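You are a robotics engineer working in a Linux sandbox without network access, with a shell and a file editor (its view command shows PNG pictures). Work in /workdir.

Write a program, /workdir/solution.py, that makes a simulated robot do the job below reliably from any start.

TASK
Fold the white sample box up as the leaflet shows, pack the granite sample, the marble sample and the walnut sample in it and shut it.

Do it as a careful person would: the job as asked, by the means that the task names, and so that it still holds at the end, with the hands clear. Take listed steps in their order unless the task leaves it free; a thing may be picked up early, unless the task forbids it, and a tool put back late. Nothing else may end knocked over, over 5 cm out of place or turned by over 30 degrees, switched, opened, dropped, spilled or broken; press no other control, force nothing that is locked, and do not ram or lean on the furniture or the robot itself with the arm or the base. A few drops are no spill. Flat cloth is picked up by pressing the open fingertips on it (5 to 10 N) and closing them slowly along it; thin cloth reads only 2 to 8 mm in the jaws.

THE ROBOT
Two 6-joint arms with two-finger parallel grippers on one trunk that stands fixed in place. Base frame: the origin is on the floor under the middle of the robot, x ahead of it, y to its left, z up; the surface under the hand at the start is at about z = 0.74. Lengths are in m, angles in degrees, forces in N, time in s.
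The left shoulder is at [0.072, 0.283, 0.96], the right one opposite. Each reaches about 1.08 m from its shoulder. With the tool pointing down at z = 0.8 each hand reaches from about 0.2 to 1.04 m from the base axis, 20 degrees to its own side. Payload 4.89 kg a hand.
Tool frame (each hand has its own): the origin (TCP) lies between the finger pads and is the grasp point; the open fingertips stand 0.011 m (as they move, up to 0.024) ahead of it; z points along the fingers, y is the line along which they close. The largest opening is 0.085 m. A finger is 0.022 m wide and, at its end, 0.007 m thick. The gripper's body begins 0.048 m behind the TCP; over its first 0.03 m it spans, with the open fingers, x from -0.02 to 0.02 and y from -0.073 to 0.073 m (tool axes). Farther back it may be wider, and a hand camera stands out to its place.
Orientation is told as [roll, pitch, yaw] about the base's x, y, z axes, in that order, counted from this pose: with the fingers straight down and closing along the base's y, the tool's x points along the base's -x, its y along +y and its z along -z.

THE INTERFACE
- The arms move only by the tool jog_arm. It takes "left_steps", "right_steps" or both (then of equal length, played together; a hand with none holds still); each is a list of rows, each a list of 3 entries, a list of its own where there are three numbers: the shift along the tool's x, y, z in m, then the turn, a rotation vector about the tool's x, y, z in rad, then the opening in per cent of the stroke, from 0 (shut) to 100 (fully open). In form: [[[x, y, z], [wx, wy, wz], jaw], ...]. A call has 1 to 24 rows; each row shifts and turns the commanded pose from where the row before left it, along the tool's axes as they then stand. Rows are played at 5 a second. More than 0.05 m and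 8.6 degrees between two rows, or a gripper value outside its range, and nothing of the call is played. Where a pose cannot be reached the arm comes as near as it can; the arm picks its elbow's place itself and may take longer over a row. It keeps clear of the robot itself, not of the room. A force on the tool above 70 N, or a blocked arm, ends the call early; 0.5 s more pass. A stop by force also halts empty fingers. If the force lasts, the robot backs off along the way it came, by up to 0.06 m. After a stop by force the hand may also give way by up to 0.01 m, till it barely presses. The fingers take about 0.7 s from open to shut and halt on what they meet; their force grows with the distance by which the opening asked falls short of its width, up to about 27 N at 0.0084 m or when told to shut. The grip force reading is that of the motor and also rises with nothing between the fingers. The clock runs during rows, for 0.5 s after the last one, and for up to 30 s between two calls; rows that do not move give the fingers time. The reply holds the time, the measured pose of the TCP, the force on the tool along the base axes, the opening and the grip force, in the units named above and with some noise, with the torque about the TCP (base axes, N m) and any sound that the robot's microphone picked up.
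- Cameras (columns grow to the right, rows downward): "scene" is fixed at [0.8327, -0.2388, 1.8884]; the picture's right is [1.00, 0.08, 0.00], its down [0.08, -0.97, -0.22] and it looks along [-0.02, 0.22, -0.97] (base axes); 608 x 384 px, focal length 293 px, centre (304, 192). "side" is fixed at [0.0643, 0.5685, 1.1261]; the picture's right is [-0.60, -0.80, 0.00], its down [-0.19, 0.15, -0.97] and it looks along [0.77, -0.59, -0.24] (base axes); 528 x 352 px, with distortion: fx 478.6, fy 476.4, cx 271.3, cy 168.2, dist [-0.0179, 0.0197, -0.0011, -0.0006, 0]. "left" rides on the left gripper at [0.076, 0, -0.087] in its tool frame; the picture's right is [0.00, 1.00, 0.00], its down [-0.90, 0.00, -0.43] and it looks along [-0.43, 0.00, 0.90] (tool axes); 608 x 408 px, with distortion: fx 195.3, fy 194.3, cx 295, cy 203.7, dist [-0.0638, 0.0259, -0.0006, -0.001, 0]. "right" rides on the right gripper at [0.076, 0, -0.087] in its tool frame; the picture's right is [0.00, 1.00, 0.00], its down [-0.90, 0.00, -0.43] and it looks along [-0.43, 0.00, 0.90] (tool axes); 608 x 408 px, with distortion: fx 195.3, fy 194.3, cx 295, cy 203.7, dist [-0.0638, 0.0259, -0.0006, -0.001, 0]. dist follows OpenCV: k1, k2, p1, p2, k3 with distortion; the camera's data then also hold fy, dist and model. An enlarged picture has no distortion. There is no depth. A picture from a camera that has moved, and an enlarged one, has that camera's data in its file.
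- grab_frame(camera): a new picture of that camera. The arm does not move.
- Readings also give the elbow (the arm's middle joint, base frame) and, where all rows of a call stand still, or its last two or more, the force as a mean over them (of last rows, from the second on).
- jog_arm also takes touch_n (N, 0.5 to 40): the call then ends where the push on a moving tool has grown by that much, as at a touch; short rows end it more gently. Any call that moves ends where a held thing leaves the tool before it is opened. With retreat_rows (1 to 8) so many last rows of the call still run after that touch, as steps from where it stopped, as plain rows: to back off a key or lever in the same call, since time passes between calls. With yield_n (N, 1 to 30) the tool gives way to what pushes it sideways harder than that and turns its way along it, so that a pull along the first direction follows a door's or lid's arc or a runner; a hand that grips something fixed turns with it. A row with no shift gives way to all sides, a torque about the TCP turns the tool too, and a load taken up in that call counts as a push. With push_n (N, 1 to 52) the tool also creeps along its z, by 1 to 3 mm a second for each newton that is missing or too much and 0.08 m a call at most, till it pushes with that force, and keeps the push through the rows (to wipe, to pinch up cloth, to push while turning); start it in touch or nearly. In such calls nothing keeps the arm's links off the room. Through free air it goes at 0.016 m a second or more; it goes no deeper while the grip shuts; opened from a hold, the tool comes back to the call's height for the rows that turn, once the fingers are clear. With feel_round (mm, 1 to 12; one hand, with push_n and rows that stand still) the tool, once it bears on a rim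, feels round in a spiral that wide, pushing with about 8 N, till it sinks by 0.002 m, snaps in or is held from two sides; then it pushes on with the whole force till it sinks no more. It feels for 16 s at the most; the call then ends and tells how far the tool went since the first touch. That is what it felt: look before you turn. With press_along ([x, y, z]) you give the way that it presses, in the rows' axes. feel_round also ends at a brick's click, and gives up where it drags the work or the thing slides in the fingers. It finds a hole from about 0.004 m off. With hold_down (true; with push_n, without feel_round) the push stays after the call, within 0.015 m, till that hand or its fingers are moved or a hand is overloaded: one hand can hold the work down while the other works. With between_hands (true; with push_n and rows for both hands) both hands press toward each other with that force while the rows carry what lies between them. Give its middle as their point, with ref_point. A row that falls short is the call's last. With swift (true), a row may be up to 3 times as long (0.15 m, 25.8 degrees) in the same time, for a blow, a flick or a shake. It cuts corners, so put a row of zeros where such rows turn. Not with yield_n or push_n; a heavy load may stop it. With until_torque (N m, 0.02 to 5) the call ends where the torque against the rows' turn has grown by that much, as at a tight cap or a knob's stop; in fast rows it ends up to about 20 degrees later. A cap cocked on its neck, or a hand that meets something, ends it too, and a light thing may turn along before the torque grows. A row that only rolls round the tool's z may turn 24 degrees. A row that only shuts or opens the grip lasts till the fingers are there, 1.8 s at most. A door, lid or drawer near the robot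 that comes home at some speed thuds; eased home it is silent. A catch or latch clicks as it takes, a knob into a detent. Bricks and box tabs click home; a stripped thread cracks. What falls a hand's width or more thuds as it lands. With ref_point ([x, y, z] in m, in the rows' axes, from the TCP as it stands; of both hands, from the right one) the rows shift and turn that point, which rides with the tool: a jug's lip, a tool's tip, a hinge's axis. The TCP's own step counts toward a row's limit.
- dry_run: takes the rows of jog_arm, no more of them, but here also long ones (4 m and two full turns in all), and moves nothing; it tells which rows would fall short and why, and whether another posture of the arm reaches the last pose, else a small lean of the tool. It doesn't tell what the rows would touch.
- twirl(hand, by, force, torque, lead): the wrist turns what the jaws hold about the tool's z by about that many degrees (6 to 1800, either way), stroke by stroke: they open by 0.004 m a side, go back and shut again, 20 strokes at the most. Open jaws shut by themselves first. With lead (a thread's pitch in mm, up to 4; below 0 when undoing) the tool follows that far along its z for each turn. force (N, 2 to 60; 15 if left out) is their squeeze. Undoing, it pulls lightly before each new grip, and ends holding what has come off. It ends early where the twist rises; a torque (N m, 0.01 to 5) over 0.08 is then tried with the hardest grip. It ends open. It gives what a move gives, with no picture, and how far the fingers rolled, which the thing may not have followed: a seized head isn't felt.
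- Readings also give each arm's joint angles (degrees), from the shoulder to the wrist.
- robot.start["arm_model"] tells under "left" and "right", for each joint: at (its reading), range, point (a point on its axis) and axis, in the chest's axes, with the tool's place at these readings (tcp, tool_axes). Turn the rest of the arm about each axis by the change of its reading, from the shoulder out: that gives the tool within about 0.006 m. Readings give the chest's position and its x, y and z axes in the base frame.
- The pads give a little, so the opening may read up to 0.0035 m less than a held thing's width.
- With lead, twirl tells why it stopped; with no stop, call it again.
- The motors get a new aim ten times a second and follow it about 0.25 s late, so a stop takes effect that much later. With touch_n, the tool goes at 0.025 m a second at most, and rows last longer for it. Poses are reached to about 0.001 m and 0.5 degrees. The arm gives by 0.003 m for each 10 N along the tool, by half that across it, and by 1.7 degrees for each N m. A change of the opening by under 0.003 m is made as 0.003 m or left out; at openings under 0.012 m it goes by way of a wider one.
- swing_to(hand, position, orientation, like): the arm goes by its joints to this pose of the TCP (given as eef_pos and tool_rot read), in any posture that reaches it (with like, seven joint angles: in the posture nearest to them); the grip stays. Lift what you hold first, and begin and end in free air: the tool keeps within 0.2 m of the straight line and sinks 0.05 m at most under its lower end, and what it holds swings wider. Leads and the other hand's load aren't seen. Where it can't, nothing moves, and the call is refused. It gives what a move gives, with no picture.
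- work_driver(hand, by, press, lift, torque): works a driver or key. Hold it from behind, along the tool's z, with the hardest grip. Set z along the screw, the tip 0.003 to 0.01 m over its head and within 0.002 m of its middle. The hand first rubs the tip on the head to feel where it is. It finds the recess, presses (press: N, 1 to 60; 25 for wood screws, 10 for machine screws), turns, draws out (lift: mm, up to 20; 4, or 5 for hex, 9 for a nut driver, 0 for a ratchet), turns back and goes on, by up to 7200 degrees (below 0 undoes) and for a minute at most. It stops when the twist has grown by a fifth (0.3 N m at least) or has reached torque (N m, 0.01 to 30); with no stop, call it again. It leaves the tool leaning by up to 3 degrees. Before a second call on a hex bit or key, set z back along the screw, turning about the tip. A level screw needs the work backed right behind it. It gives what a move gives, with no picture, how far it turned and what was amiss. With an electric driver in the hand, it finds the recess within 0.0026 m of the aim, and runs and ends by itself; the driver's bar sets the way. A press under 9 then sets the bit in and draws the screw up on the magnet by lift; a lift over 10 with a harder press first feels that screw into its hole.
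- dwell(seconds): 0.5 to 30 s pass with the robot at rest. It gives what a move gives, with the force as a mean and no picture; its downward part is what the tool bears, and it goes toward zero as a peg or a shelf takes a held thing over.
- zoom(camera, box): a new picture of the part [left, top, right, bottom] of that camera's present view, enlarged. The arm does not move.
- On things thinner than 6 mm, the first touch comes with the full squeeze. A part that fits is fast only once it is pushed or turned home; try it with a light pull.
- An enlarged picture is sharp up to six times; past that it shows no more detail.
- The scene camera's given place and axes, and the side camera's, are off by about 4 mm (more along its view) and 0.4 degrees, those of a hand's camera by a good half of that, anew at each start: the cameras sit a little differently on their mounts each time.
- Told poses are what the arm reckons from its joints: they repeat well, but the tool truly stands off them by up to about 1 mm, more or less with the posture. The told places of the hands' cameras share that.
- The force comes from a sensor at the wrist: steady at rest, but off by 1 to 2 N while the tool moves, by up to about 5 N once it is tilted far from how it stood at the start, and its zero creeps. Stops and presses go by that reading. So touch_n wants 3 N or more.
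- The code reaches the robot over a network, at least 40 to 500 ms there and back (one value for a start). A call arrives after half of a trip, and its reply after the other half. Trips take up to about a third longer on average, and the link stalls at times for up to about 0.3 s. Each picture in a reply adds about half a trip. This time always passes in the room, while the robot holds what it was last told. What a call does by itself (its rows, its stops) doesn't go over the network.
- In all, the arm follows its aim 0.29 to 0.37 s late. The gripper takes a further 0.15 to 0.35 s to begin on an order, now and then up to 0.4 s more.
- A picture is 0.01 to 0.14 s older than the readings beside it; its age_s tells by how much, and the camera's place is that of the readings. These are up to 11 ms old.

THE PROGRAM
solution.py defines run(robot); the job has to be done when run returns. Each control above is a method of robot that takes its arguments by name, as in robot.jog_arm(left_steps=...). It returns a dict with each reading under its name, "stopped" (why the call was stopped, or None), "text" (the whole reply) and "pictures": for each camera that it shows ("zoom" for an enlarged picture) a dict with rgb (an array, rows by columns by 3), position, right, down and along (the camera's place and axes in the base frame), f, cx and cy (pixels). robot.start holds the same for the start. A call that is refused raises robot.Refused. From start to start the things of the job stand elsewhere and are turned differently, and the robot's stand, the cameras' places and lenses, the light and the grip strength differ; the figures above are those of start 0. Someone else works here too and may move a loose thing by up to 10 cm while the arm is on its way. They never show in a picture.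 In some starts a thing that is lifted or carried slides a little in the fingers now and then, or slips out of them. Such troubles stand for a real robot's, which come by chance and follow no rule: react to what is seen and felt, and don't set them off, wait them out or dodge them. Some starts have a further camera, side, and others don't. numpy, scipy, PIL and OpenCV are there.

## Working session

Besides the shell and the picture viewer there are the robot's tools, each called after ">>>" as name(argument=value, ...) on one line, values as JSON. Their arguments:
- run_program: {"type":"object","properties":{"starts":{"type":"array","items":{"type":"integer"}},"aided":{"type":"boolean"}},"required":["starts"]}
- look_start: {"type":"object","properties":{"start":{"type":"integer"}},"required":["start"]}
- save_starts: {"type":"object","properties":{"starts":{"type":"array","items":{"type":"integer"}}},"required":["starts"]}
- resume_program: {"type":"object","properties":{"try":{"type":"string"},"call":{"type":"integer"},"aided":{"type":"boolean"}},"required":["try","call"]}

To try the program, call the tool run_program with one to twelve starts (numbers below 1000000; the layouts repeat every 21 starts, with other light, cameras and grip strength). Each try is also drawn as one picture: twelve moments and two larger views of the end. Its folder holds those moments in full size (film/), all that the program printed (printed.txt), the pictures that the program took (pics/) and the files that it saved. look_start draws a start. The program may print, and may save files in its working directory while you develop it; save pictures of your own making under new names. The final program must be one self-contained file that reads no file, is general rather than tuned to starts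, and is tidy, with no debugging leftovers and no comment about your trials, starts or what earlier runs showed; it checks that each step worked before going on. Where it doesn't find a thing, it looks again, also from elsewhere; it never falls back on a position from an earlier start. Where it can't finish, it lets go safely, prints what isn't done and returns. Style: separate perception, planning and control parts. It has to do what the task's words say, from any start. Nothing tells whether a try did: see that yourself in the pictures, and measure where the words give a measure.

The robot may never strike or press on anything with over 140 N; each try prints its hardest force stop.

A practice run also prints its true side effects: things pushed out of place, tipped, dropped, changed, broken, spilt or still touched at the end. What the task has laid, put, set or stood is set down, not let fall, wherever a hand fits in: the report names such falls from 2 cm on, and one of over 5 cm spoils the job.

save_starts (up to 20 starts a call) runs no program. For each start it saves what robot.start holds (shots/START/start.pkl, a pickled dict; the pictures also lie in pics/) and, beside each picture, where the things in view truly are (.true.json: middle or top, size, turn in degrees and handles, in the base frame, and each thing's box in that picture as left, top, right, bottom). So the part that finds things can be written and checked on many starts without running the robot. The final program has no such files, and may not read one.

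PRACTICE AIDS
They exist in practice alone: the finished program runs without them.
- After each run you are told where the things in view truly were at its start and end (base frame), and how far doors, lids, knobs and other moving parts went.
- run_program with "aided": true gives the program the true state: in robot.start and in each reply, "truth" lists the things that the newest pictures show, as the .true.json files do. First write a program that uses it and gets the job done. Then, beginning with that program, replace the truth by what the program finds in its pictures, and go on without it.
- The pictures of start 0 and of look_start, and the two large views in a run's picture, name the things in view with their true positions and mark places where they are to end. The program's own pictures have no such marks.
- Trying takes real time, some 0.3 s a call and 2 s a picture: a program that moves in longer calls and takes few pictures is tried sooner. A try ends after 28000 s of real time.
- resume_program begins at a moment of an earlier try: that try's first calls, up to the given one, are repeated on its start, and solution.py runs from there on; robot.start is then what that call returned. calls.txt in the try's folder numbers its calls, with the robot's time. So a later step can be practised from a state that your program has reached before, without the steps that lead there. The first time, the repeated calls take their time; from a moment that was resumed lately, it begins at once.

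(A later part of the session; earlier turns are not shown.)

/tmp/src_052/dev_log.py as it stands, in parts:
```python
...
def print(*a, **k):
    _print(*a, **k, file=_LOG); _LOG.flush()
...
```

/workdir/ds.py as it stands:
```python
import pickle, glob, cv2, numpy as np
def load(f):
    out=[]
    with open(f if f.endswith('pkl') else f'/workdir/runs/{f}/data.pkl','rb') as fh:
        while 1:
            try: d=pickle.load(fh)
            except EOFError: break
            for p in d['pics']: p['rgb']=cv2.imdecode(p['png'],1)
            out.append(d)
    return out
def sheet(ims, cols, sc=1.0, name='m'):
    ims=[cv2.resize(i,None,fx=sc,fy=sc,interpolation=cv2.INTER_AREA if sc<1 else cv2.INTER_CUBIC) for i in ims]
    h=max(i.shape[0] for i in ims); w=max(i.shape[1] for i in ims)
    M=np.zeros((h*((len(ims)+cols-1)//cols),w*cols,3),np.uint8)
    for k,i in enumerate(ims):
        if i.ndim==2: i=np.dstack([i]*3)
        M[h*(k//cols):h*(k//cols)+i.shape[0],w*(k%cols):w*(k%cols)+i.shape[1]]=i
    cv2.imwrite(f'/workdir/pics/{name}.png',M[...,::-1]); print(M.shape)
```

>>> run_program(starts=[20,32,36,37,38,39,21,22,24,34,25,40])

```text
start 20: the program ran to its end; ended at 1106 s after 391 calls; force stops 0; side effects: none; picture: runs/052_start20/film.png
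truly, at the start (base frame, m): white sample box middle [0.811, -0.077, 0.741], turned -164.0 degrees; granite sample middle [0.678, 0.202, 0.75], turned -16.0 degrees; white sample box inside top [0.812, -0.078, 0.743], turned -164.0 degrees; marble sample middle [0.81, 0.19, 0.75], turned -116.0 degrees; walnut sample middle [0.953, 0.276, 0.75], turned -150.0 degrees; white sample box right back ear middle [0.732, -0.227, 0.741], turned to 0.0 degrees (shut 90.0, open 0.0); white sample box right side middle [0.698, -0.11, 0.741], turned to 0.0 degrees (shut 90.0, open 0.0); white sample box right lid wing middle [0.775, -0.342, 0.741], turned to 0.0 degrees (shut 90.0, open 0.0); white sample box back wall middle [0.846, -0.195, 0.741], turned to -0.0 degrees (shut 90.0, open 0.0); white sample box right front ear middle [0.663, 0.011, 0.741], turned to 0.0 degrees (shut 90.0, open 0.0); white sample box lid middle [0.879, -0.308, 0.741], turned to 0.0 degrees (shut 90.0, open 0.0); white sample box inner wall middle [0.763, 0.089, 0.741], turned to 0.0 degrees (shut 90.0, open 0.0); white sample box wall top middle [0.769, 0.066, 0.741], turned to 0.0 degrees (shut 90.0, open 0.0)
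truly, at the end (base frame, m): white sample box middle [0.885, -0.148, 0.741], turned 106.0 degrees; granite sample middle [0.907, -0.166, 0.753], turned 104.0 degrees; white sample box inside top [0.883, -0.148, 0.743], turned 106.0 degrees; marble sample middle [0.894, -0.1, 0.753], turned -74.0 degrees; walnut sample middle [0.813, -0.153, 0.753], turned -168.0 degrees; white sample box lid flap middle [0.694, -0.204, 0.955], turned to 84.6 degrees (shut 90.0, open 0.0); white sample box left lid wing middle [0.758, -0.283, 0.869], turned to 85.0 degrees (shut 90.0, open 0.0)
truly, parts that move: white sample box right back ear turns from 90 (shut) to 0 (open) degrees: 0 at the start, -10.6 to 146.2 on the way, 87 at the end; white sample box right side turns from 90 (shut) to 0 (open) degrees: 0 at the start, -0.9 to 139.5 on the way, 89.4 at the end; white sample box right lid wing turns from 90 (shut) to 0 (open) degrees: 0 at the start, 0 to 142.4 on the way, 84.3 at the end; white sample box back wall turns from 90 (shut) to 0 (open) degrees: -0 at the start, -0.7 to 90.9 on the way, 43.7 at the end; white sample box right front ear turns from 90 (shut) to 0 (open) degrees: 0 at the start, -10.6 to 145.6 on the way, 89.5 at the end; white sample box lid turns from 90 (shut) to 0 (open) degrees: 0 at the start, -2.7 to 44.5 on the way, 21.4 at the end; white sample box inner wall turns from 90 (shut) to 0 (open) degrees: 0 at the start, 0 to 109.9 on the way, 98.1 at the end; white sample box wall top turns from 90 (shut) to 0 (open) degrees: 0 at the start, -0.1 to 98.2 on the way, 80.8 at the end

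start 32: the program ran to its end; ended at 897 s after 309 calls; force stops 0; side effects: none; picture: runs/052_start32/film.png
truly, at the start (base frame, m): white sample box middle [0.751, -0.163, 0.741], turned -159.0 degrees; granite sample middle [0.806, 0.097, 0.75], turned 115.0 degrees; white sample box inside top [0.751, -0.165, 0.743], turned -159.0 degrees; marble sample middle [0.949, 0.192, 0.75], turned 12.0 degrees; walnut sample middle [0.972, 0.099, 0.75], turned -96.0 degrees; white sample box right back ear middle [0.685, -0.32, 0.741], turned to 0.0 degrees (shut 90.0, open 0.0); white sample box right lid wing middle [0.737, -0.43, 0.741], turned to 0.0 degrees (shut 90.0, open 0.0); white sample box right side middle [0.641, -0.206, 0.741], turned to 0.0 degrees (shut 90.0, open 0.0); white sample box back wall middle [0.795, -0.278, 0.741], turned to -0.0 degrees (shut 90.0, open 0.0); white sample box lid middle [0.838, -0.388, 0.741], turned to 0.0 degrees (shut 90.0, open 0.0); white sample box right front ear middle [0.596, -0.089, 0.741], turned to 0.0 degrees (shut 90.0, open 0.0); white sample box lid flap middle [0.878, -0.494, 0.741], turned to 0.0 degrees (shut 90.0, open 0.0); white sample box left back ear middle [0.905, -0.235, 0.741], turned to 0.0 degrees (shut 90.0, open 0.0); white sample box left lid wing middle [0.94, -0.352, 0.741], turned to 0.0 degrees (shut 90.0, open 0.0); white sample box front wall middle [0.706, -0.048, 0.741], turned to -0.0 degrees (shut 90.0, open 0.0); white sample box left side middle [0.861, -0.121, 0.741], turned to 0.0 degrees (shut 90.0, open 0.0)
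truly, at the end (base frame, m): white sample box middle [0.751, -0.169, 0.741], turned 82.0 degrees; granite sample middle [0.78, -0.193, 0.753], turned 83.0 degrees; white sample box inside top [0.749, -0.168, 0.743], turned 82.0 degrees; marble sample middle [0.789, -0.126, 0.753], turned 82.0 degrees; walnut sample middle [0.701, -0.151, 0.753], turned 172.0 degrees
truly, parts that move: white sample box right back ear turns from 90 (shut) to 0 (open) degrees: 0 at the start, -16.1 to 145.8 on the way, 89.4 at the end; white sample box right lid wing turns from 90 (shut) to 0 (open) degrees: 0 at the start, 0 to 144.2 on the way, 87.6 at the end; white sample box right side turns from 90 (shut) to 0 (open) degrees: 0 at the start, -0.5 to 141.7 on the way, 90.1 at the end; white sample box back wall turns from 90 (shut) to 0 (open) degrees: -0 at the start, -0.6 to 90.6 on the way, 87.2 at the end; white sample box lid turns from 90 (shut) to 0 (open) degrees: 0 at the start, -3.5 to 92 on the way, 91.4 at the end; white sample box right front ear turns from 90 (shut) to 0 (open) degrees: 0 at the start, -16.2 to 145 on the way, 89.6 at the end; white sample box lid flap turns from 90 (shut) to 0 (open) degrees: 0 at the start, 0 to 142.2 on the way, 87.8 at the end; white sample box left back ear turns from 90 (shut) to 0 (open) degrees: 0 at the start, -27.9 to 145.4 on the way, 89.4 at the end

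start 36: the program ran to its end; ended at 999 s after 332 calls; force stops 0; side effects: none; picture: runs/052_start36/film.png
truly, at the start (base frame, m): white sample box middle [0.798, -0.149, 0.741], turned 175.0 degrees; granite sample middle [0.683, 0.18, 0.75], turned -10.0 degrees; white sample box inside top [0.797, -0.151, 0.743], turned 175.0 degrees; marble sample middle [0.877, 0.125, 0.75], turned 165.0 degrees; walnut sample middle [1.014, 0.125, 0.75], turned 122.0 degrees; white sample box right lid wing middle [0.669, -0.384, 0.741], turned to 0.0 degrees (shut 90.0, open 0.0); white sample box right back ear middle [0.67, -0.262, 0.741], turned to 0.0 degrees (shut 90.0, open 0.0); white sample box lid middle [0.778, -0.39, 0.741], turned to 0.0 degrees (shut 90.0, open 0.0); white sample box back wall middle [0.788, -0.272, 0.741], turned to -0.0 degrees (shut 90.0, open 0.0); white sample box right side middle [0.68, -0.14, 0.741], turned to 0.0 degrees (shut 90.0, open 0.0); white sample box lid flap middle [0.769, -0.503, 0.741], turned to 0.0 degrees (shut 90.0, open 0.0); white sample box left lid wing middle [0.886, -0.402, 0.741], turned to 0.0 degrees (shut 90.0, open 0.0); white sample box left back ear middle [0.905, -0.281, 0.741], turned to 0.0 degrees (shut 90.0, open 0.0); white sample box right front ear middle [0.69, -0.015, 0.741], turned to 0.0 degrees (shut 90.0, open 0.0); white sample box left side middle [0.915, -0.159, 0.741], turned to 0.0 degrees (shut 90.0, open 0.0); white sample box inner wall middle [0.811, 0.023, 0.741], turned to 0.0 degrees (shut 90.0, open 0.0)
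truly, at the end (base frame, m): white sample box middle [0.752, -0.168, 0.741], turned 82.0 degrees; granite sample middle [0.783, -0.191, 0.753], turned 83.0 degrees; white sample box inside top [0.75, -0.168, 0.743], turned 82.0 degrees; marble sample middle [0.788, -0.127, 0.753], turned -98.0 degrees; walnut sample middle [0.703, -0.149, 0.753], turned -7.0 degrees
truly, parts that move: white sample box right lid wing turns from 90 (shut) to 0 (open) degrees: 0 at the start, 0 to 144.1 on the way, 87.5 at the end; white sample box right back ear turns from 90 (shut) to 0 (open) degrees: 0 at the start, -13.7 to 145.7 on the way, 89.5 at the end; white sample box lid turns from 90 (shut) to 0 (open) degrees: 0 at the start, -4.3 to 92.1 on the way, 92.1 at the end; white sample box back wall turns from 90 (shut) to 0 (open) degrees: -0 at the start, -0.7 to 90.6 on the way, 88.9 at the end; white sample box right side turns from 90 (shut) to 0 (open) degrees: 0 at the start, 0 to 140.9 on the way, 89.7 at the end; white sample box lid flap turns from 90 (shut) to 0 (open) degrees: 0 at the start, 0 to 141.5 on the way, 88 at the end; white sample box left lid wing turns from 90 (shut) to 0 (open) degrees: 0 at the start, -0.6 to 145 on the way, 87.5 at the end; white sample box left back ear turns from 90 (shut) to 0 (open) degrees: 0 at the start, -23.2 to 145.4 on the way, 89.5 at the end

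start 37: the program ran to its end; ended at 890 s after 312 calls; force stops 0; side effects: none; picture: runs/052_start37/film.png
truly, at the start (base frame, m): white sample box middle [0.768, -0.225, 0.741], turned -156.0 degrees; granite sample middle [0.684, 0.203, 0.75], turned -127.0 degrees; white sample box inside top [0.769, -0.227, 0.743], turned -156.0 degrees; marble sample middle [0.932, 0.206, 0.75], turned 106.0 degrees; walnut sample middle [0.829, 0.132, 0.75], turned -174.0 degrees; white sample box right front ear middle [0.609, -0.158, 0.741], turned to 0.0 degrees (shut 90.0, open 0.0); white sample box right side middle [0.66, -0.273, 0.741], turned to 0.0 degrees (shut 90.0, open 0.0); white sample box front wall middle [0.718, -0.112, 0.741], turned to -0.0 degrees (shut 90.0, open 0.0); white sample box wall top middle [0.708, -0.09, 0.741], turned to 0.0 degrees (shut 90.0, open 0.0); white sample box inner wall middle [0.698, -0.067, 0.741], turned to 0.0 degrees (shut 90.0, open 0.0); white sample box right back ear middle [0.71, -0.385, 0.741], turned to 0.0 degrees (shut 90.0, open 0.0); white sample box back wall middle [0.818, -0.338, 0.741], turned to -0.0 degrees (shut 90.0, open 0.0); white sample box left front ear middle [0.825, -0.063, 0.741], turned to 0.0 degrees (shut 90.0, open 0.0); white sample box left side middle [0.876, -0.177, 0.741], turned to 0.0 degrees (shut 90.0, open 0.0)
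truly, at the end (base frame, m): white sample box middle [0.753, -0.17, 0.741], turned 82.0 degrees; granite sample middle [0.782, -0.193, 0.753], turned -98.0 degrees; white sample box inside top [0.751, -0.17, 0.743], turned 82.0 degrees; marble sample middle [0.791, -0.127, 0.753], turned 83.0 degrees; walnut sample middle [0.703, -0.149, 0.753], turned 172.0 degrees
truly, parts that move: white sample box right front ear turns from 90 (shut) to 0 (open) degrees: 0 at the start, -14.9 to 145 on the way, 89.5 at the end; white sample box right side turns from 90 (shut) to 0 (open) degrees: 0 at the start, -0.4 to 141.5 on the way, 89.8 at the end; white sample box front wall turns from 90 (shut) to 0 (open) degrees: -0 at the start, -0.5 to 90.8 on the way, 89.4 at the end; white sample box wall top turns from 90 (shut) to 0 (open) degrees: 0 at the start, -0.1 to 98.4 on the way, 79.9 at the end; white sample box inner wall turns from 90 (shut) to 0 (open) degrees: 0 at the start, 0 to 111.3 on the way, 99 at the end; white sample box right back ear turns from 90 (shut) to 0 (open) degrees: 0 at the start, -14.9 to 145.9 on the way, 89.5 at the end; white sample box back wall turns from 90 (shut) to 0 (open) degrees: -0 at the start, -0.8 to 90.6 on the way, 89 at the end; white sample box left front ear turns from 90 (shut) to 0 (open) degrees: 0 at the start, -23.7 to 145.4 on the way, 89.6 at the end

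start 38: the program ran to its end; ended at 921 s after 309 calls; force stops 0; side effects: none; picture: runs/052_start38/film.png
truly, at the start (base frame, m): white sample box middle [0.758, -0.236, 0.741], turned 169.0 degrees; granite sample middle [0.807, 0.148, 0.75], turned -30.0 degrees; white sample box inside top [0.758, -0.237, 0.743], turned 169.0 degrees; marble sample middle [0.766, 0.04, 0.75], turned -72.0 degrees; walnut sample middle [0.902, 0.141, 0.75], turned -22.0 degrees; white sample box right back ear middle [0.619, -0.334, 0.741], turned to 0.0 degrees (shut 90.0, open 0.0); white sample box right lid wing middle [0.606, -0.455, 0.741], turned to 0.0 degrees (shut 90.0, open 0.0); white sample box back wall middle [0.735, -0.357, 0.741], turned to -0.0 degrees (shut 90.0, open 0.0); white sample box right side middle [0.642, -0.214, 0.741], turned to 0.0 degrees (shut 90.0, open 0.0); white sample box lid middle [0.713, -0.473, 0.741], turned to 0.0 degrees (shut 90.0, open 0.0); white sample box right front ear middle [0.666, -0.091, 0.741], turned to 0.0 degrees (shut 90.0, open 0.0); white sample box lid flap middle [0.692, -0.584, 0.741], turned to 0.0 degrees (shut 90.0, open 0.0); white sample box inner wall middle [0.79, -0.066, 0.741], turned to 0.0 degrees (shut 90.0, open 0.0); white sample box wall top middle [0.786, -0.09, 0.741], turned to 0.0 degrees (shut 90.0, open 0.0); white sample box left lid wing middle [0.819, -0.496, 0.741], turned to 0.0 degrees (shut 90.0, open 0.0); white sample box left back ear middle [0.851, -0.378, 0.741], turned to 0.0 degrees (shut 90.0, open 0.0)
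truly, at the end (base frame, m): white sample box middle [0.747, -0.171, 0.741], turned 82.0 degrees; granite sample middle [0.775, -0.197, 0.753], turned -99.0 degrees; white sample box inside top [0.745, -0.171, 0.743], turned 82.0 degrees; marble sample middle [0.786, -0.131, 0.753], turned -98.0 degrees; walnut sample middle [0.696, -0.154, 0.753], turned 171.0 degrees
truly, parts that move: white sample box right back ear turns from 90 (shut) to 0 (open) degrees: 0 at the start, -14.8 to 146.1 on the way, 89.4 at the end; white sample box right lid wing turns from 90 (shut) to 0 (open) degrees: 0 at the start, 0 to 144 on the way, 87.6 at the end; white sample box back wall turns from 90 (shut) to 0 (open) degrees: -0 at the start, -0.6 to 90.6 on the way, 87.2 at the end; white sample box right side turns from 90 (shut) to 0 (open) degrees: 0 at the start, 0 to 141.5 on the way, 90.3 at the end; white sample box lid turns from 90 (shut) to 0 (open) degrees: 0 at the start, -3.7 to 92.6 on the way, 92.2 at the end; white sample box right front ear turns from 90 (shut) to 0 (open) degrees: 0 at the start, -14.8 to 145.4 on the way, 89.6 at the end; white sample box lid flap turns from 90 (shut) to 0 (open) degrees: 0 at the start, 0 to 142.3 on the way, 87.2 at the end; white sample box inner wall turns from 90 (shut) to 0 (open) degrees: 0 at the start, 0 to 111.7 on the way, 98.6 at the end

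start 39: the program ran to its end; ended at 923 s after 314 calls; force stops 0; side effects: none; picture: runs/052_start39/film.png
truly, at the start (base frame, m): white sample box middle [0.76, -0.226, 0.741], turned -155.0 degrees; granite sample middle [0.664, 0.147, 0.75], turned -164.0 degrees; white sample box inside top [0.761, -0.227, 0.743], turned -155.0 degrees; marble sample middle [0.775, 0.114, 0.75], turned 117.0 degrees; walnut sample middle [0.893, 0.174, 0.75], turned -138.0 degrees; white sample box right back ear middle [0.704, -0.387, 0.741], turned to 0.0 degrees (shut 90.0, open 0.0); white sample box right side middle [0.653, -0.275, 0.741], turned to 0.0 degrees (shut 90.0, open 0.0); white sample box back wall middle [0.812, -0.338, 0.741], turned to -0.0 degrees (shut 90.0, open 0.0); white sample box right lid wing middle [0.763, -0.493, 0.741], turned to 0.0 degrees (shut 90.0, open 0.0); white sample box lid middle [0.861, -0.445, 0.741], turned to 0.0 degrees (shut 90.0, open 0.0); white sample box right front ear middle [0.601, -0.161, 0.741], turned to 0.0 degrees (shut 90.0, open 0.0); white sample box left back ear middle [0.918, -0.288, 0.741], turned to 0.0 degrees (shut 90.0, open 0.0); white sample box front wall middle [0.709, -0.114, 0.741], turned to -0.0 degrees (shut 90.0, open 0.0); white sample box left side middle [0.867, -0.176, 0.741], turned to 0.0 degrees (shut 90.0, open 0.0); white sample box wall top middle [0.698, -0.091, 0.741], turned to 0.0 degrees (shut 90.0, open 0.0); white sample box left lid wing middle [0.961, -0.402, 0.741], turned to 0.0 degrees (shut 90.0, open 0.0)
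truly, at the end (base frame, m): white sample box middle [0.746, -0.173, 0.741], turned 82.0 degrees; granite sample middle [0.77, -0.201, 0.753], turned -99.0 degrees; white sample box inside top [0.744, -0.173, 0.743], turned 82.0 degrees; marble sample middle [0.784, -0.133, 0.753], turned 82.0 degrees; walnut sample middle [0.694, -0.154, 0.753], turned 172.0 degrees
truly, parts that move: white sample box right back ear turns from 90 (shut) to 0 (open) degrees: 0 at the start, -12.6 to 146 on the way, 89.5 at the end; white sample box right side turns from 90 (shut) to 0 (open) degrees: 0 at the start, -1.3 to 140.4 on the way, 89.2 at the end; white sample box back wall turns from 90 (shut) to 0 (open) degrees: -0 at the start, -0.5 to 90.6 on the way, 89.1 at the end; white sample box right lid wing turns from 90 (shut) to 0 (open) degrees: 0 at the start, 0 to 143.6 on the way, 87.4 at the end; white sample box lid turns from 90 (shut) to 0 (open) degrees: 0 at the start, -3.1 to 92.2 on the way, 92.2 at the end; white sample box right front ear turns from 90 (shut) to 0 (open) degrees: 0 at the start, -12.6 to 145.7 on the way, 89.5 at the end; white sample box left back ear turns from 90 (shut) to 0 (open) degrees: 0 at the start, -23.2 to 144.7 on the way, 89.5 at the end; white sample box front wall turns from 90 (shut) to 0 (open) degrees: -0 at the start, -0.3 to 90.7 on the way, 89.4 at the end

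start 21: the program ran to its end; ended at 1332 s after 452 calls; force stops 0; side effects: none; picture: runs/052_start21/film.png
truly, at the start (base frame, m): white sample box middle [0.812, -0.178, 0.741], turned 178.0 degrees; granite sample middle [0.737, 0.133, 0.75], turned 28.0 degrees; white sample box inside top [0.812, -0.18, 0.743], turned 178.0 degrees; marble sample middle [0.952, 0.314, 0.75], turned 87.0 degrees; walnut sample middle [0.856, 0.21, 0.75], turned -136.0 degrees; white sample box right side middle [0.694, -0.174, 0.741], turned to 0.0 degrees (shut 90.0, open 0.0); white sample box right back ear middle [0.689, -0.296, 0.741], turned to 0.0 degrees (shut 90.0, open 0.0); white sample box right front ear middle [0.698, -0.049, 0.741], turned to 0.0 degrees (shut 90.0, open 0.0); white sample box back wall middle [0.807, -0.301, 0.741], turned to -0.0 degrees (shut 90.0, open 0.0); white sample box right lid wing middle [0.694, -0.418, 0.741], turned to 0.0 degrees (shut 90.0, open 0.0); white sample box front wall middle [0.816, -0.055, 0.741], turned to -0.0 degrees (shut 90.0, open 0.0); white sample box wall top middle [0.817, -0.03, 0.741], turned to 0.0 degrees (shut 90.0, open 0.0); white sample box lid middle [0.803, -0.419, 0.741], turned to 0.0 degrees (shut 90.0, open 0.0); white sample box inner wall middle [0.818, -0.006, 0.741], turned to 0.0 degrees (shut 90.0, open 0.0); white sample box left side middle [0.93, -0.182, 0.741], turned to 0.0 degrees (shut 90.0, open 0.0); white sample box left back ear middle [0.925, -0.305, 0.741], turned to 0.0 degrees (shut 90.0, open 0.0)
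truly, at the end (base frame, m): white sample box middle [0.898, -0.163, 0.741], turned 105.0 degrees; granite sample middle [0.921, -0.181, 0.753], turned 104.0 degrees; white sample box inside top [0.896, -0.164, 0.743], turned 105.0 degrees; marble sample middle [0.909, -0.112, 0.753], turned 105.0 degrees; walnut sample middle [0.833, -0.167, 0.753], turned -167.0 degrees; white sample box lid flap middle [0.7, -0.215, 0.952], turned to 84.7 degrees (shut 90.0, open 0.0); white sample box left lid wing middle [0.765, -0.299, 0.867], turned to 73.0 degrees (shut 90.0, open 0.0)
truly, parts that move: white sample box right side turns from 90 (shut) to 0 (open) degrees: 0 at the start, -1 to 140.6 on the way, 89.8 at the end; white sample box right back ear turns from 90 (shut) to 0 (open) degrees: 0 at the start, -12.9 to 145.9 on the way, 86.9 at the end; white sample box right front ear turns from 90 (shut) to 0 (open) degrees: 0 at the start, -13 to 145.7 on the way, 89.6 at the end; white sample box back wall turns from 90 (shut) to 0 (open) degrees: -0 at the start, -0.7 to 91 on the way, 42.6 at the end; white sample box right lid wing turns from 90 (shut) to 0 (open) degrees: 0 at the start, 0 to 143.9 on the way, 85.7 at the end; white sample box front wall turns from 90 (shut) to 0 (open) degrees: -0 at the start, -0 to 90.7 on the way, 89.4 at the end; white sample box wall top turns from 90 (shut) to 0 (open) degrees: 0 at the start, -0.1 to 98 on the way, 77.9 at the end; white sample box lid turns from 90 (shut) to 0 (open) degrees: 0 at the start, -3.1 to 44.4 on the way, 20.8 at the end

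start 22: the program ran to its end; ended at 1064 s after 346 calls; force stops 0; side effects: none; picture: runs/052_start22/film.png
truly, at the start (base frame, m): white sample box middle [0.808, -0.186, 0.741], turned -175.0 degrees; granite sample middle [0.755, 0.101, 0.75], turned -174.0 degrees; white sample box inside top [0.809, -0.188, 0.743], turned -175.0 degrees; marble sample middle [0.84, 0.2, 0.75], turned 94.0 degrees; walnut sample middle [0.992, 0.034, 0.75], turned -104.0 degrees; white sample box right back ear middle [0.703, -0.319, 0.741], turned to 0.0 degrees (shut 90.0, open 0.0); white sample box right side middle [0.691, -0.197, 0.741], turned to 0.0 degrees (shut 90.0, open 0.0); white sample box back wall middle [0.82, -0.309, 0.741], turned to -0.0 degrees (shut 90.0, open 0.0); white sample box right lid wing middle [0.724, -0.439, 0.741], turned to 0.0 degrees (shut 90.0, open 0.0); white sample box lid middle [0.832, -0.426, 0.741], turned to 0.0 degrees (shut 90.0, open 0.0); white sample box left back ear middle [0.938, -0.297, 0.741], turned to 0.0 degrees (shut 90.0, open 0.0); white sample box right front ear middle [0.679, -0.072, 0.741], turned to 0.0 degrees (shut 90.0, open 0.0); white sample box left side middle [0.926, -0.175, 0.741], turned to 0.0 degrees (shut 90.0, open 0.0); white sample box front wall middle [0.797, -0.063, 0.741], turned to -0.0 degrees (shut 90.0, open 0.0); white sample box left lid wing middle [0.94, -0.419, 0.741], turned to 0.0 degrees (shut 90.0, open 0.0); white sample box wall top middle [0.794, -0.038, 0.741], turned to 0.0 degrees (shut 90.0, open 0.0)
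truly, at the end (base frame, m): white sample box middle [0.75, -0.169, 0.741], turned 82.0 degrees; granite sample middle [0.776, -0.195, 0.753], turned -97.0 degrees; white sample box inside top [0.748, -0.169, 0.743], turned 82.0 degrees; marble sample middle [0.786, -0.127, 0.753], turned 82.0 degrees; walnut sample middle [0.701, -0.15, 0.753], turned 173.0 degrees
truly, parts that move: white sample box right back ear turns from 90 (shut) to 0 (open) degrees: 0 at the start, -12.7 to 145.5 on the way, 89.4 at the end; white sample box right side turns from 90 (shut) to 0 (open) degrees: 0 at the start, 0 to 140.4 on the way, 89.6 at the end; white sample box back wall turns from 90 (shut) to 0 (open) degrees: -0 at the start, -0.7 to 90.6 on the way, 88.6 at the end; white sample box right lid wing turns from 90 (shut) to 0 (open) degrees: 0 at the start, 0 to 143.7 on the way, 87.4 at the end; white sample box lid turns from 90 (shut) to 0 (open) degrees: 0 at the start, -3 to 91.8 on the way, 91.8 at the end; white sample box left back ear turns from 90 (shut) to 0 (open) degrees: 0 at the start, -22.2 to 145.2 on the way, 89.4 at the end; white sample box right front ear turns from 90 (shut) to 0 (open) degrees: 0 at the start, -12.7 to 145.3 on the way, 89.5 at the end; white sample box left side turns from 90 (shut) to 0 (open) degrees: 0 at the start, -0.1 to 145.2 on the way, 89.8 at the end

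start 24: the program ran to its end; ended at 930 s after 346 calls; force stops 0; side effects: none; picture: runs/052_start24/film.png
truly, at the start (base frame, m): white sample box middle [0.792, -0.175, 0.741], turned -172.0 degrees; granite sample middle [0.697, 0.199, 0.75], turned 95.0 degrees; white sample box inside top [0.792, -0.177, 0.743], turned -172.0 degrees; marble sample middle [0.714, 0.104, 0.75], turned 2.0 degrees; walnut sample middle [0.938, 0.098, 0.75], turned 127.0 degrees; white sample box right back ear middle [0.693, -0.314, 0.741], turned to 0.0 degrees (shut 90.0, open 0.0); white sample box right lid wing middle [0.72, -0.433, 0.741], turned to 0.0 degrees (shut 90.0, open 0.0); white sample box right side middle [0.675, -0.193, 0.741], turned to 0.0 degrees (shut 90.0, open 0.0); white sample box back wall middle [0.81, -0.297, 0.741], turned to -0.0 degrees (shut 90.0, open 0.0); white sample box lid middle [0.827, -0.414, 0.741], turned to 0.0 degrees (shut 90.0, open 0.0); white sample box right front ear middle [0.657, -0.069, 0.741], turned to 0.0 degrees (shut 90.0, open 0.0); white sample box lid flap middle [0.843, -0.527, 0.741], turned to 0.0 degrees (shut 90.0, open 0.0); white sample box left back ear middle [0.926, -0.28, 0.741], turned to 0.0 degrees (shut 90.0, open 0.0); white sample box front wall middle [0.774, -0.053, 0.741], turned to -0.0 degrees (shut 90.0, open 0.0); white sample box left lid wing middle [0.935, -0.401, 0.741], turned to 0.0 degrees (shut 90.0, open 0.0); white sample box left side middle [0.909, -0.158, 0.741], turned to 0.0 degrees (shut 90.0, open 0.0)
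truly, at the end (base frame, m): white sample box middle [0.749, -0.172, 0.741], turned 82.0 degrees; granite sample middle [0.775, -0.199, 0.753], turned 83.0 degrees; white sample box inside top [0.747, -0.172, 0.743], turned 82.0 degrees; marble sample middle [0.784, -0.132, 0.753], turned 82.0 degrees; walnut sample middle [0.699, -0.155, 0.753], turned -7.0 degrees
truly, parts that move: white sample box right back ear turns from 90 (shut) to 0 (open) degrees: 0 at the start, -11.5 to 145.7 on the way, 90.6 at the end; white sample box right lid wing turns from 90 (shut) to 0 (open) degrees: 0 at the start, 0 to 142.6 on the way, 87.4 at the end; white sample box right side turns from 90 (shut) to 0 (open) degrees: 0 at the start, -0.7 to 139.9 on the way, 89.1 at the end; white sample box back wall turns from 90 (shut) to 0 (open) degrees: -0 at the start, -0.6 to 90.6 on the way, 89.6 at the end; white sample box lid turns from 90 (shut) to 0 (open) degrees: 0 at the start, -3.1 to 91.3 on the way, 91.3 at the end; white sample box right front ear turns from 90 (shut) to 0 (open) degrees: 0 at the start, -11.5 to 145.6 on the way, 89.5 at the end; white sample box lid flap turns from 90 (shut) to 0 (open) degrees: 0 at the start, 0 to 142.1 on the way, 88.9 at the end; white sample box left back ear turns from 90 (shut) to 0 (open) degrees: 0 at the start, -25.1 to 145 on the way, 89.5 at the end

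start 34: the program ran to its end; ended at 994 s after 384 calls; force stops 0; side effects: none; picture: runs/052_start34/film.png
truly, at the start (base frame, m): white sample box middle [0.813, -0.255, 0.741], turned 158.0 degrees; granite sample middle [0.915, 0.069, 0.75], turned 6.0 degrees; white sample box inside top [0.812, -0.256, 0.743], turned 158.0 degrees; marble sample middle [1.035, -0.047, 0.75], turned -176.0 degrees; walnut sample middle [0.821, 0.057, 0.75], turned -169.0 degrees; white sample box right lid wing middle [0.621, -0.44, 0.741], turned to 0.0 degrees (shut 90.0, open 0.0); white sample box right back ear middle [0.658, -0.324, 0.741], turned to 0.0 degrees (shut 90.0, open 0.0); white sample box lid middle [0.723, -0.478, 0.741], turned to 0.0 degrees (shut 90.0, open 0.0); white sample box right front ear middle [0.751, -0.094, 0.741], turned to 0.0 degrees (shut 90.0, open 0.0); white sample box right side middle [0.703, -0.21, 0.741], turned to 0.0 degrees (shut 90.0, open 0.0); white sample box back wall middle [0.767, -0.369, 0.741], turned to -0.0 degrees (shut 90.0, open 0.0); white sample box lid flap middle [0.68, -0.584, 0.741], turned to 0.0 degrees (shut 90.0, open 0.0)
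truly, at the end (base frame, m): white sample box middle [0.747, -0.17, 0.741], turned 82.0 degrees; granite sample middle [0.772, -0.198, 0.753], turned 83.0 degrees; white sample box inside top [0.746, -0.17, 0.743], turned 82.0 degrees; marble sample middle [0.783, -0.129, 0.753], turned -97.0 degrees; walnut sample middle [0.698, -0.153, 0.753], turned 172.0 degrees
truly, parts that move: white sample box right lid wing turns from 90 (shut) to 0 (open) degrees: 0 at the start, 0 to 141.9 on the way, 87.4 at the end; white sample box right back ear turns from 90 (shut) to 0 (open) degrees: 0 at the start, -10.4 to 145.4 on the way, 89.5 at the end; white sample box lid turns from 90 (shut) to 0 (open) degrees: 0 at the start, -3.4 to 91.8 on the way, 91.8 at the end; white sample box right front ear turns from 90 (shut) to 0 (open) degrees: 0 at the start, -10.5 to 145.1 on the way, 89.5 at the end; white sample box right side turns from 90 (shut) to 0 (open) degrees: 0 at the start, -0.9 to 139.4 on the way, 89.3 at the end; white sample box back wall turns from 90 (shut) to 0 (open) degrees: -0 at the start, -0.6 to 90.6 on the way, 89.2 at the end; white sample box lid flap turns from 90 (shut) to 0 (open) degrees: 0 at the start, 0 to 142.4 on the way, 88.3 at the end; white sample box left side turns from 90 (shut) to 0 (open) degrees: 0 at the start, -0.7 to 145.1 on the way, 89.8 at the end

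start 25: the program ran to its end; ended at 922 s after 318 calls; force stops 0; side effects: none; picture: runs/052_start25/film.png
truly, at the start (base frame, m): white sample box middle [0.807, -0.224, 0.741], turned 150.0 degrees; granite sample middle [0.818, 0.231, 0.75], turned -43.0 degrees; white sample box inside top [0.806, -0.225, 0.743], turned 150.0 degrees; marble sample middle [0.791, 0.068, 0.75], turned -15.0 degrees; walnut sample middle [0.919, 0.037, 0.75], turned -166.0 degrees; white sample box right back ear middle [0.644, -0.271, 0.741], turned to 0.0 degrees (shut 90.0, open 0.0); white sample box right side middle [0.705, -0.164, 0.741], turned to 0.0 degrees (shut 90.0, open 0.0); white sample box back wall middle [0.745, -0.33, 0.741], turned to -0.0 degrees (shut 90.0, open 0.0); white sample box right lid wing middle [0.591, -0.38, 0.741], turned to 0.0 degrees (shut 90.0, open 0.0); white sample box lid middle [0.686, -0.432, 0.741], turned to 0.0 degrees (shut 90.0, open 0.0); white sample box right front ear middle [0.768, -0.056, 0.741], turned to 0.0 degrees (shut 90.0, open 0.0); white sample box left back ear middle [0.848, -0.389, 0.741], turned to 0.0 degrees (shut 90.0, open 0.0); white sample box front wall middle [0.869, -0.117, 0.741], turned to -0.0 degrees (shut 90.0, open 0.0); white sample box left side middle [0.909, -0.283, 0.741], turned to 0.0 degrees (shut 90.0, open 0.0); white sample box left lid wing middle [0.779, -0.489, 0.741], turned to 0.0 degrees (shut 90.0, open 0.0); white sample box lid flap middle [0.629, -0.531, 0.741], turned to 0.0 degrees (shut 90.0, open 0.0)
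truly, at the end (base frame, m): white sample box middle [0.769, -0.172, 0.741], turned 82.0 degrees; granite sample middle [0.796, -0.197, 0.753], turned -97.0 degrees; white sample box inside top [0.767, -0.172, 0.743], turned 82.0 degrees; marble sample middle [0.806, -0.132, 0.753], turned 82.0 degrees; walnut sample middle [0.719, -0.155, 0.753], turned 172.0 degrees
truly, parts that move: white sample box right back ear turns from 90 (shut) to 0 (open) degrees: 0 at the start, -18 to 145.2 on the way, 89.5 at the end; white sample box right side turns from 90 (shut) to 0 (open) degrees: 0 at the start, -0.6 to 142.3 on the way, 89.4 at the end; white sample box back wall turns from 90 (shut) to 0 (open) degrees: -0 at the start, -2.2 to 90.6 on the way, 89.4 at the end; white sample box right lid wing turns from 90 (shut) to 0 (open) degrees: 0 at the start, 0 to 144 on the way, 87.4 at the end; white sample box lid turns from 90 (shut) to 0 (open) degrees: 0 at the start, -3.8 to 91.5 on the way, 91.5 at the end; white sample box right front ear turns from 90 (shut) to 0 (open) degrees: 0 at the start, -18 to 145.5 on the way, 89.5 at the end; white sample box left back ear turns from 90 (shut) to 0 (open) degrees: 0 at the start, -23.4 to 145.1 on the way, 89.5 at the end; white sample box front wall turns from 90 (shut) to 0 (open) degrees: -0 at the start, -0 to 90.7 on the way, 89.4 at the end

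start 40: the program ran to its end; ended at 917 s after 320 calls; force stops 0; side effects: none; picture: runs/052_start40/film.png
truly, at the start (base frame, m): white sample box middle [0.796, -0.124, 0.741], turned -171.0 degrees; granite sample middle [0.732, 0.122, 0.75], turned 160.0 degrees; white sample box inside top [0.797, -0.125, 0.743], turned -171.0 degrees; marble sample middle [0.925, 0.119, 0.75], turned 158.0 degrees; walnut sample middle [1.047, 0.215, 0.75], turned -117.0 degrees; white sample box right back ear middle [0.7, -0.264, 0.741], turned to 0.0 degrees (shut 90.0, open 0.0); white sample box right side middle [0.68, -0.143, 0.741], turned to 0.0 degrees (shut 90.0, open 0.0); white sample box inner wall middle [0.769, 0.047, 0.741], turned to 0.0 degrees (shut 90.0, open 0.0); white sample box right lid wing middle [0.728, -0.382, 0.741], turned to 0.0 degrees (shut 90.0, open 0.0); white sample box wall top middle [0.773, 0.023, 0.741], turned to 0.0 degrees (shut 90.0, open 0.0); white sample box right front ear middle [0.66, -0.019, 0.741], turned to 0.0 degrees (shut 90.0, open 0.0); white sample box front wall middle [0.777, -0.002, 0.741], turned to -0.0 degrees (shut 90.0, open 0.0)
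truly, at the end (base frame, m): white sample box middle [0.773, -0.171, 0.741], turned 82.0 degrees; granite sample middle [0.799, -0.197, 0.753], turned -97.0 degrees; white sample box inside top [0.771, -0.17, 0.743], turned 82.0 degrees; marble sample middle [0.808, -0.128, 0.753], turned 82.0 degrees; walnut sample middle [0.724, -0.151, 0.753], turned 173.0 degrees
truly, parts that move: white sample box right back ear turns from 90 (shut) to 0 (open) degrees: 0 at the start, -15 to 145.1 on the way, 89.5 at the end; white sample box right side turns from 90 (shut) to 0 (open) degrees: 0 at the start, -1 to 141.5 on the way, 89.5 at the end; white sample box inner wall turns from 90 (shut) to 0 (open) degrees: 0 at the start, 0 to 110.8 on the way, 98.9 at the end; white sample box right lid wing turns from 90 (shut) to 0 (open) degrees: 0 at the start, 0 to 144.1 on the way, 87.5 at the end; white sample box wall top turns from 90 (shut) to 0 (open) degrees: 0 at the start, -0.1 to 98.2 on the way, 80 at the end; white sample box right front ear turns from 90 (shut) to 0 (open) degrees: 0 at the start, -15 to 145.6 on the way, 89.5 at the end; white sample box front wall turns from 90 (shut) to 0 (open) degrees: -0 at the start, -0 to 90.7 on the way, 89.4 at the end; white sample box back wall turns from 90 (shut) to 0 (open) degrees: -0 at the start, -1.7 to 90.6 on the way, 89.1 at the end
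```

```bash
cd /workdir; for n in 20 21; do echo "--- $n"; sed -n '/== shut/,$p' runs/052_start$n/log.txt | cut -c1-210 | head -24; done; for d in runs/052_*; do echo $d $(grep -c Trying $d/log.txt) $(grep -E "Not done|packed and" $d/log.txt); done; grep -h "Trying" runs/052_start{2[2-5],3?,40}/log.txt | sort | uniq -c
```

```text
--- 20
== shut the box call 285 t=848.7
  box 288 t=852.1 [ 748.  -167.8   82.8] q0.80 err None    
FAULT 298 881.7 ['shut 1579', 'ease 1040'] {'left': (array([ 421.,  680., 1052.]), array([-0.5, -0.8, -0.4]), 85.3), 'right': (array([ 820., -208.,  858.]), array([-2. ,  1.3,  4.2]), 30.700000000000003)}
Trying to shut the box: the right hand met something.
   NOTE 302 888.7 right hand out of reach, approached as far as the arm can: row 3 (row 3: joint 3 at its end (1 is at the shoulder); short by 0.02 m and 0.0 degrees)
  box 306 t=897.4 None q0.24 err None None   
  box 309 t=903.4 None q0.53 err None None   
  box 312 t=909.5 None q0.31 err None None   
Trying to shut the box: the box is not in sight.
  box 318 t=925.3 None q0.22 err None None   
  box 321 t=931.0 None q0.55 err None None   
  box 324 t=937.3 None q0.30 err None None   
Trying to shut the box: the box is not in sight.
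  box 330 t=953.0 None q0.22 err None None   
  box 333 t=958.8 [ 889.8 -154.1  110. ] q0.58 err None back=100 lid=80 wing_r=70 wing_l=41   JUMP [141.8  13.7  27.2]
== shut the box call 333 t=958.8
  box 336 t=964.4 None q0.33 err None None   
  box 339 t=970.4 [ 888.  -153.8  110.2] q0.61 err None back=102 lid=77 wing_r=76 wing_l=80   
   NOTE 341 983.4 right hand out of reach, approached as far as the arm can: row 16 (row 16: joint 3 at its end (1 is at the shoulder); short by 0.024 m and 2.0 degrees)
FAULT 341 983.4 ['shut 1566', 'turn_lid_to_robot 1366', 'slide_tray 1283', 'take_tray 1270', 'go 1035', 'move 1020'] {'left': (array([ 424.,  680., 1048.]), array([ 0.1, -1.2,  0.1]), 85.3), 'right': (array([ 9
Trying to shut the box: a pose was out of reach.
   NOTE 344 987.8 right hand out of reach, approached as far as the arm can: row 2 (row 2: joint 3 at its end (1 is at the shoulder); short by 0.015 m and 0.0 degrees)
   NOTE 345 988.9 right hand out of reach, approached as far as the arm can: row 1 (row 1: joint 3 at its end (1 is at the shoulder); short by 0.025 m and 0.0 degrees)
  box 349 t=998.4 None q0.55 err None None   
--- 21
== shut the box call 362 t=1095.6
  box 365 t=1099.0 [ 749.  -169.8   81.8] q0.84 err None    
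FAULT 375 1132.0 ['shut 1579', 'ease 1040'] {'left': (array([ 418.,  679., 1052.]), array([ 0. ,  1.2, -1. ]), 85.3), 'right': (array([ 818., -211.,  851.]), array([-1.8, -0.5,  3.9]), 30.700000000000003)}
Trying to shut the box: the right hand met something.
   NOTE 379 1139.0 right hand out of reach, approached as far as the arm can: row 2 (row 2: joint 3 at its end (1 is at the shoulder); short by 0.011 m and 0.0 degrees)
  box 383 t=1148.0 None q0.14 err None None   
  box 386 t=1155.2 None q0.38 err None None   
  box 389 t=1162.7 None q0.24 err None None   
Trying to shut the box: the box is not in sight.
  box 395 t=1180.0 None q0.19 err None None   
  box 398 t=1186.8 None q0.38 err None None   
  box 401 t=1194.2 None q0.23 err None None   
Trying to shut the box: the box is not in sight.
  box 407 t=1211.5 None q0.21 err None None   
  box 410 t=1218.5 None q0.40 err None None   
  box 413 t=1225.7 None q0.32 err None None   
Trying to shut the box: the box is not in sight.
  box 419 t=1242.9 None q0.22 err None None   
  box 422 t=1249.8 None q0.40 err None None   
  box 425 t=1257.2 None q0.34 err None None   
Trying to shut the box: the box is not in sight.
  box 431 t=1274.6 None q0.20 err None None   
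  box 434 t=1281.4 None q0.38 err None None   
  box 437 t=1288.7 None q0.34 err None None   
runs/052_start20 7 Not done: shut the box.
runs/052_start21 11 Not done: shut the box.
runs/052_start22 1 The samples are packed and the box is shut.
runs/052_start24 1 The samples are packed and the box is shut.
runs/052_start25 0 The samples are packed and the box is shut.
runs/052_start32 0 The samples are packed and the box is shut.
runs/052_start34 2 The samples are packed and the box is shut.
runs/052_start36 1 The samples are packed and the box is shut.
runs/052_start37 0 The samples are packed and the box is shut.
runs/052_start38 0 The samples are packed and the box is shut.
runs/052_start39 0 The samples are packed and the box is shut.
runs/052_start40 0 The samples are packed and the box is shut.
      1 Trying to pack the granite sample: the granite sample has moved.
      2 Trying to pack the granite sample: the left hand lost what it held.
      1 Trying to pack the granite sample: the left hand missed its grip.
      1 Trying to raise the side walls: the right hand missed its grip.
```

View /workdir/runs/052_start20/film.png

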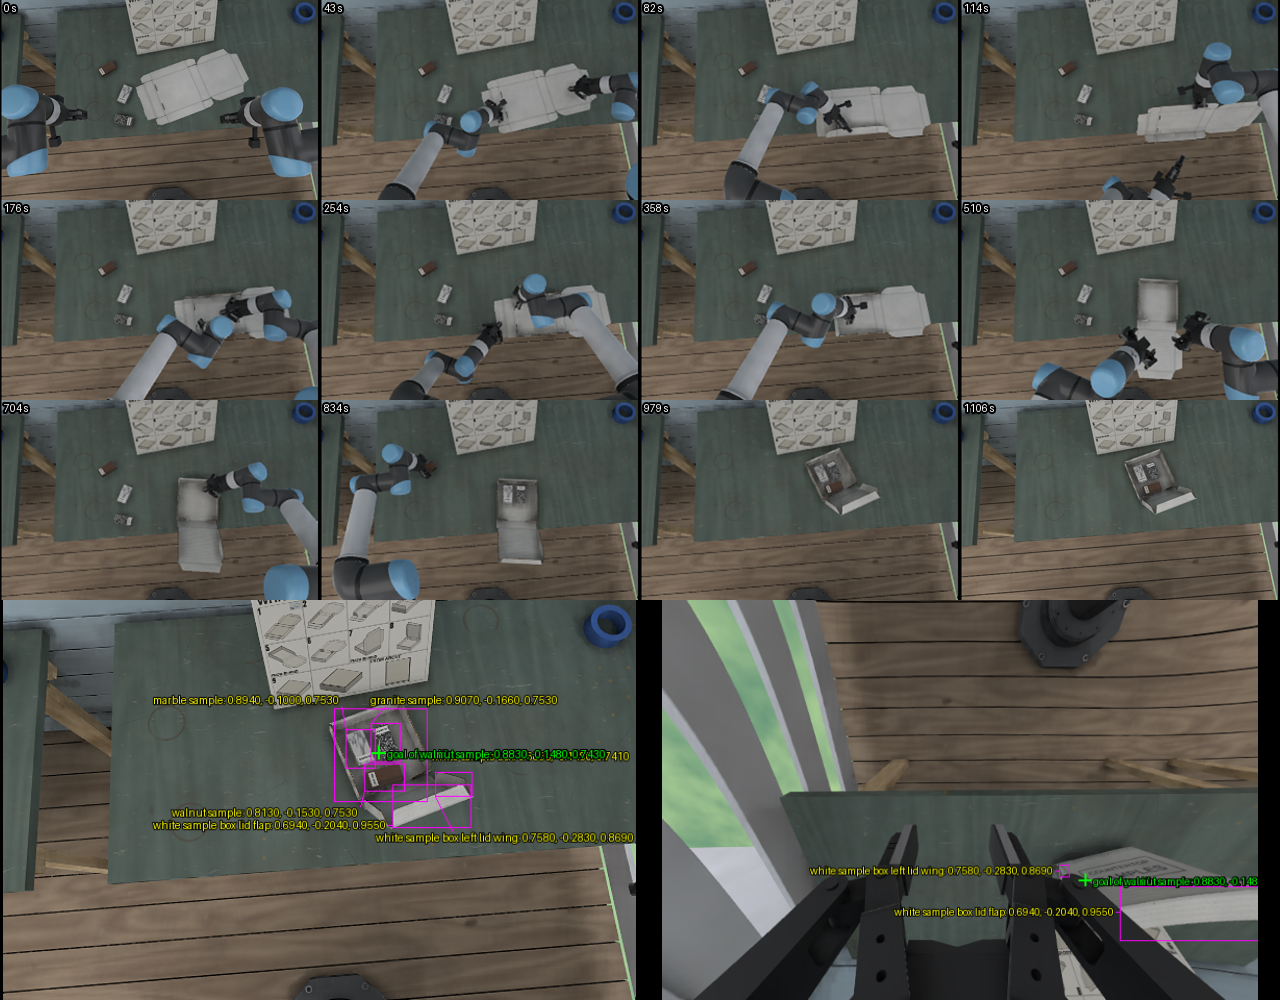

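```bash
cd /workdir; python3 - <<'E'
from ds import *
import glob,re
for r in sorted(glob.glob('runs/046_*')+glob.glob('runs/043_start[013]')):
    D=[d for d in load(r[5:]) if d['kind']=='box' and d.get('box')]
    d=[d for d in D if d['box'][1]['lid']<30][-1]; a=d['box'][1]
    print(r[5:],{k:a[k] for k in ('wing_l','wing_r','flap','side_l','side_r','ear_bl','ear_br','back')})
E
grep -h "box .*wing" runs/052_start2[01]/log.txt | cut -c1-150 | head -14; grep Trying runs/052_start21/log.txt | head -5
```

```text
043_start0 {'wing_l': 86.2, 'wing_r': 86.1, 'flap': 87.2, 'side_l': 90.2, 'side_r': 89.8, 'ear_bl': 86.0, 'ear_br': 85.9, 'back': 33.3}
043_start1 {'wing_l': 86.1, 'wing_r': 86.2, 'flap': 86.6, 'side_l': 89.6, 'side_r': 89.3, 'ear_bl': 86.2, 'ear_br': 85.7, 'back': 29.2}
043_start3 {'wing_l': 86.2, 'wing_r': 86.3, 'flap': 86.4, 'side_l': 90.4, 'side_r': 90.0, 'ear_bl': 85.8, 'ear_br': 86.4, 'back': 29.2}
046_start10 {'wing_l': 86.4, 'wing_r': 85.7, 'flap': 87.2, 'side_l': 90.2, 'side_r': 89.8, 'ear_bl': 86.0, 'ear_br': 86.2, 'back': 32.7}
046_start12 {'wing_l': 86.2, 'wing_r': 85.5, 'flap': 87.0, 'side_l': 90.0, 'side_r': 89.3, 'ear_bl': 86.0, 'ear_br': 86.4, 'back': 33.1}
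046_start13 {'wing_l': 86.4, 'wing_r': 85.7, 'flap': 87.0, 'side_l': 90.0, 'side_r': 89.3, 'ear_bl': 85.7, 'ear_br': 85.8, 'back': 33.5}
046_start14 {'wing_l': 86.3, 'wing_r': 85.7, 'flap': 84.8, 'side_l': 90.2, 'side_r': 89.0, 'ear_bl': 85.6, 'ear_br': 86.2, 'back': 27.1}
046_start19 {'wing_l': 85.8, 'wing_r': 85.4, 'flap': 85.1, 'side_l': 90.0, 'side_r': 88.5, 'ear_bl': 85.5, 'ear_br': 86.2, 'back': 27.2}
046_start2 {'wing_l': 85.0, 'wing_r': 83.8, 'flap': 86.1, 'side_l': 90.4, 'side_r': 89.8, 'ear_bl': 86.0, 'ear_br': 86.6, 'back': 30.5}
046_start4 {'wing_l': 86.3, 'wing_r': 86.1, 'flap': 85.0, 'side_l': 90.4, 'side_r': 90.1, 'ear_bl': 85.6, 'ear_br': 86.8, 'back': 27.8}
046_start5 {'wing_l': 86.5, 'wing_r': 85.9, 'flap': 87.0, 'side_l': 89.7, 'side_r': 90.0, 'ear_bl': 86.1, 'ear_br': 85.9, 'back': 33.5}
046_start6 {'wing_l': 86.3, 'wing_r': 85.9, 'flap': 87.3, 'side_l': 89.9, 'side_r': 89.8, 'ear_bl': 86.0, 'ear_br': 86.1, 'back': 32.4}
046_start7 {'wing_l': 85.3, 'wing_r': 84.2, 'flap': 86.9, 'side_l': 89.6, 'side_r': 89.1, 'ear_bl': 85.7, 'ear_br': 86.2, 'back': 33.1}
046_start8 {'wing_l': 86.5, 'wing_r': 85.9, 'flap': 86.3, 'side_l': 90.5, 'side_r': 89.9, 'ear_bl': 86.0, 'ear_br': 86.6, 'back': 28.8}
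046_start9 {'wing_l': 86.5, 'wing_r': 85.6, 'flap': 87.3, 'side_l': 90.2, 'side_r': 89.2, 'ear_bl': 85.5, 'ear_br': 86.2, 'back': 32.9}
  box 207 t=648.5 [ 747.3 -170.4   82.4] q0.82 err None lid=-2 wing_l=85   
  box 227 t=715.7 [ 748.6 -170.6   82.1] q0.83 err None back=34 wing_r=84 flap=2   
  box 333 t=958.8 [ 889.8 -154.1  110. ] q0.58 err None back=100 lid=80 wing_r=70 wing_l=41   JUMP [141.8  13.7  27.2]
  box 339 t=970.4 [ 888.  -153.8  110.2] q0.61 err None back=102 lid=77 wing_r=76 wing_l=80   
  box 368 t=1044.4 [ 885.3 -147.1  106.3] q0.32 err None back=5 lid=75 wing_r=-13 wing_l=77 flap=-2   
  box 371 t=1049.5 [ 884.9 -147.   106.4] q0.58 err None lid=77 wing_l=85 flap=-10   
  box 381 t=1077.8 [ 885.  -146.9  106.3] q0.61 err None back=7 wing_r=-17 wing_l=75 flap=-22   
  box 209 t=695.8 [ 749.3 -169.6   82. ] q0.84 err None wing_r=2 wing_l=85   
  box 230 t=766.1 [ 750.9 -170.4   81.6] q0.86 err None back=35 wing_r=86 flap=2   
Trying to pack the marble sample: the left hand lost what it held.
Trying to pack the marble sample: the left hand met something.
Trying to pack the marble sample: the left hand met something.
Trying to pack the marble sample: the left hand met something.
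Trying to shut the box: the right hand met something.
```

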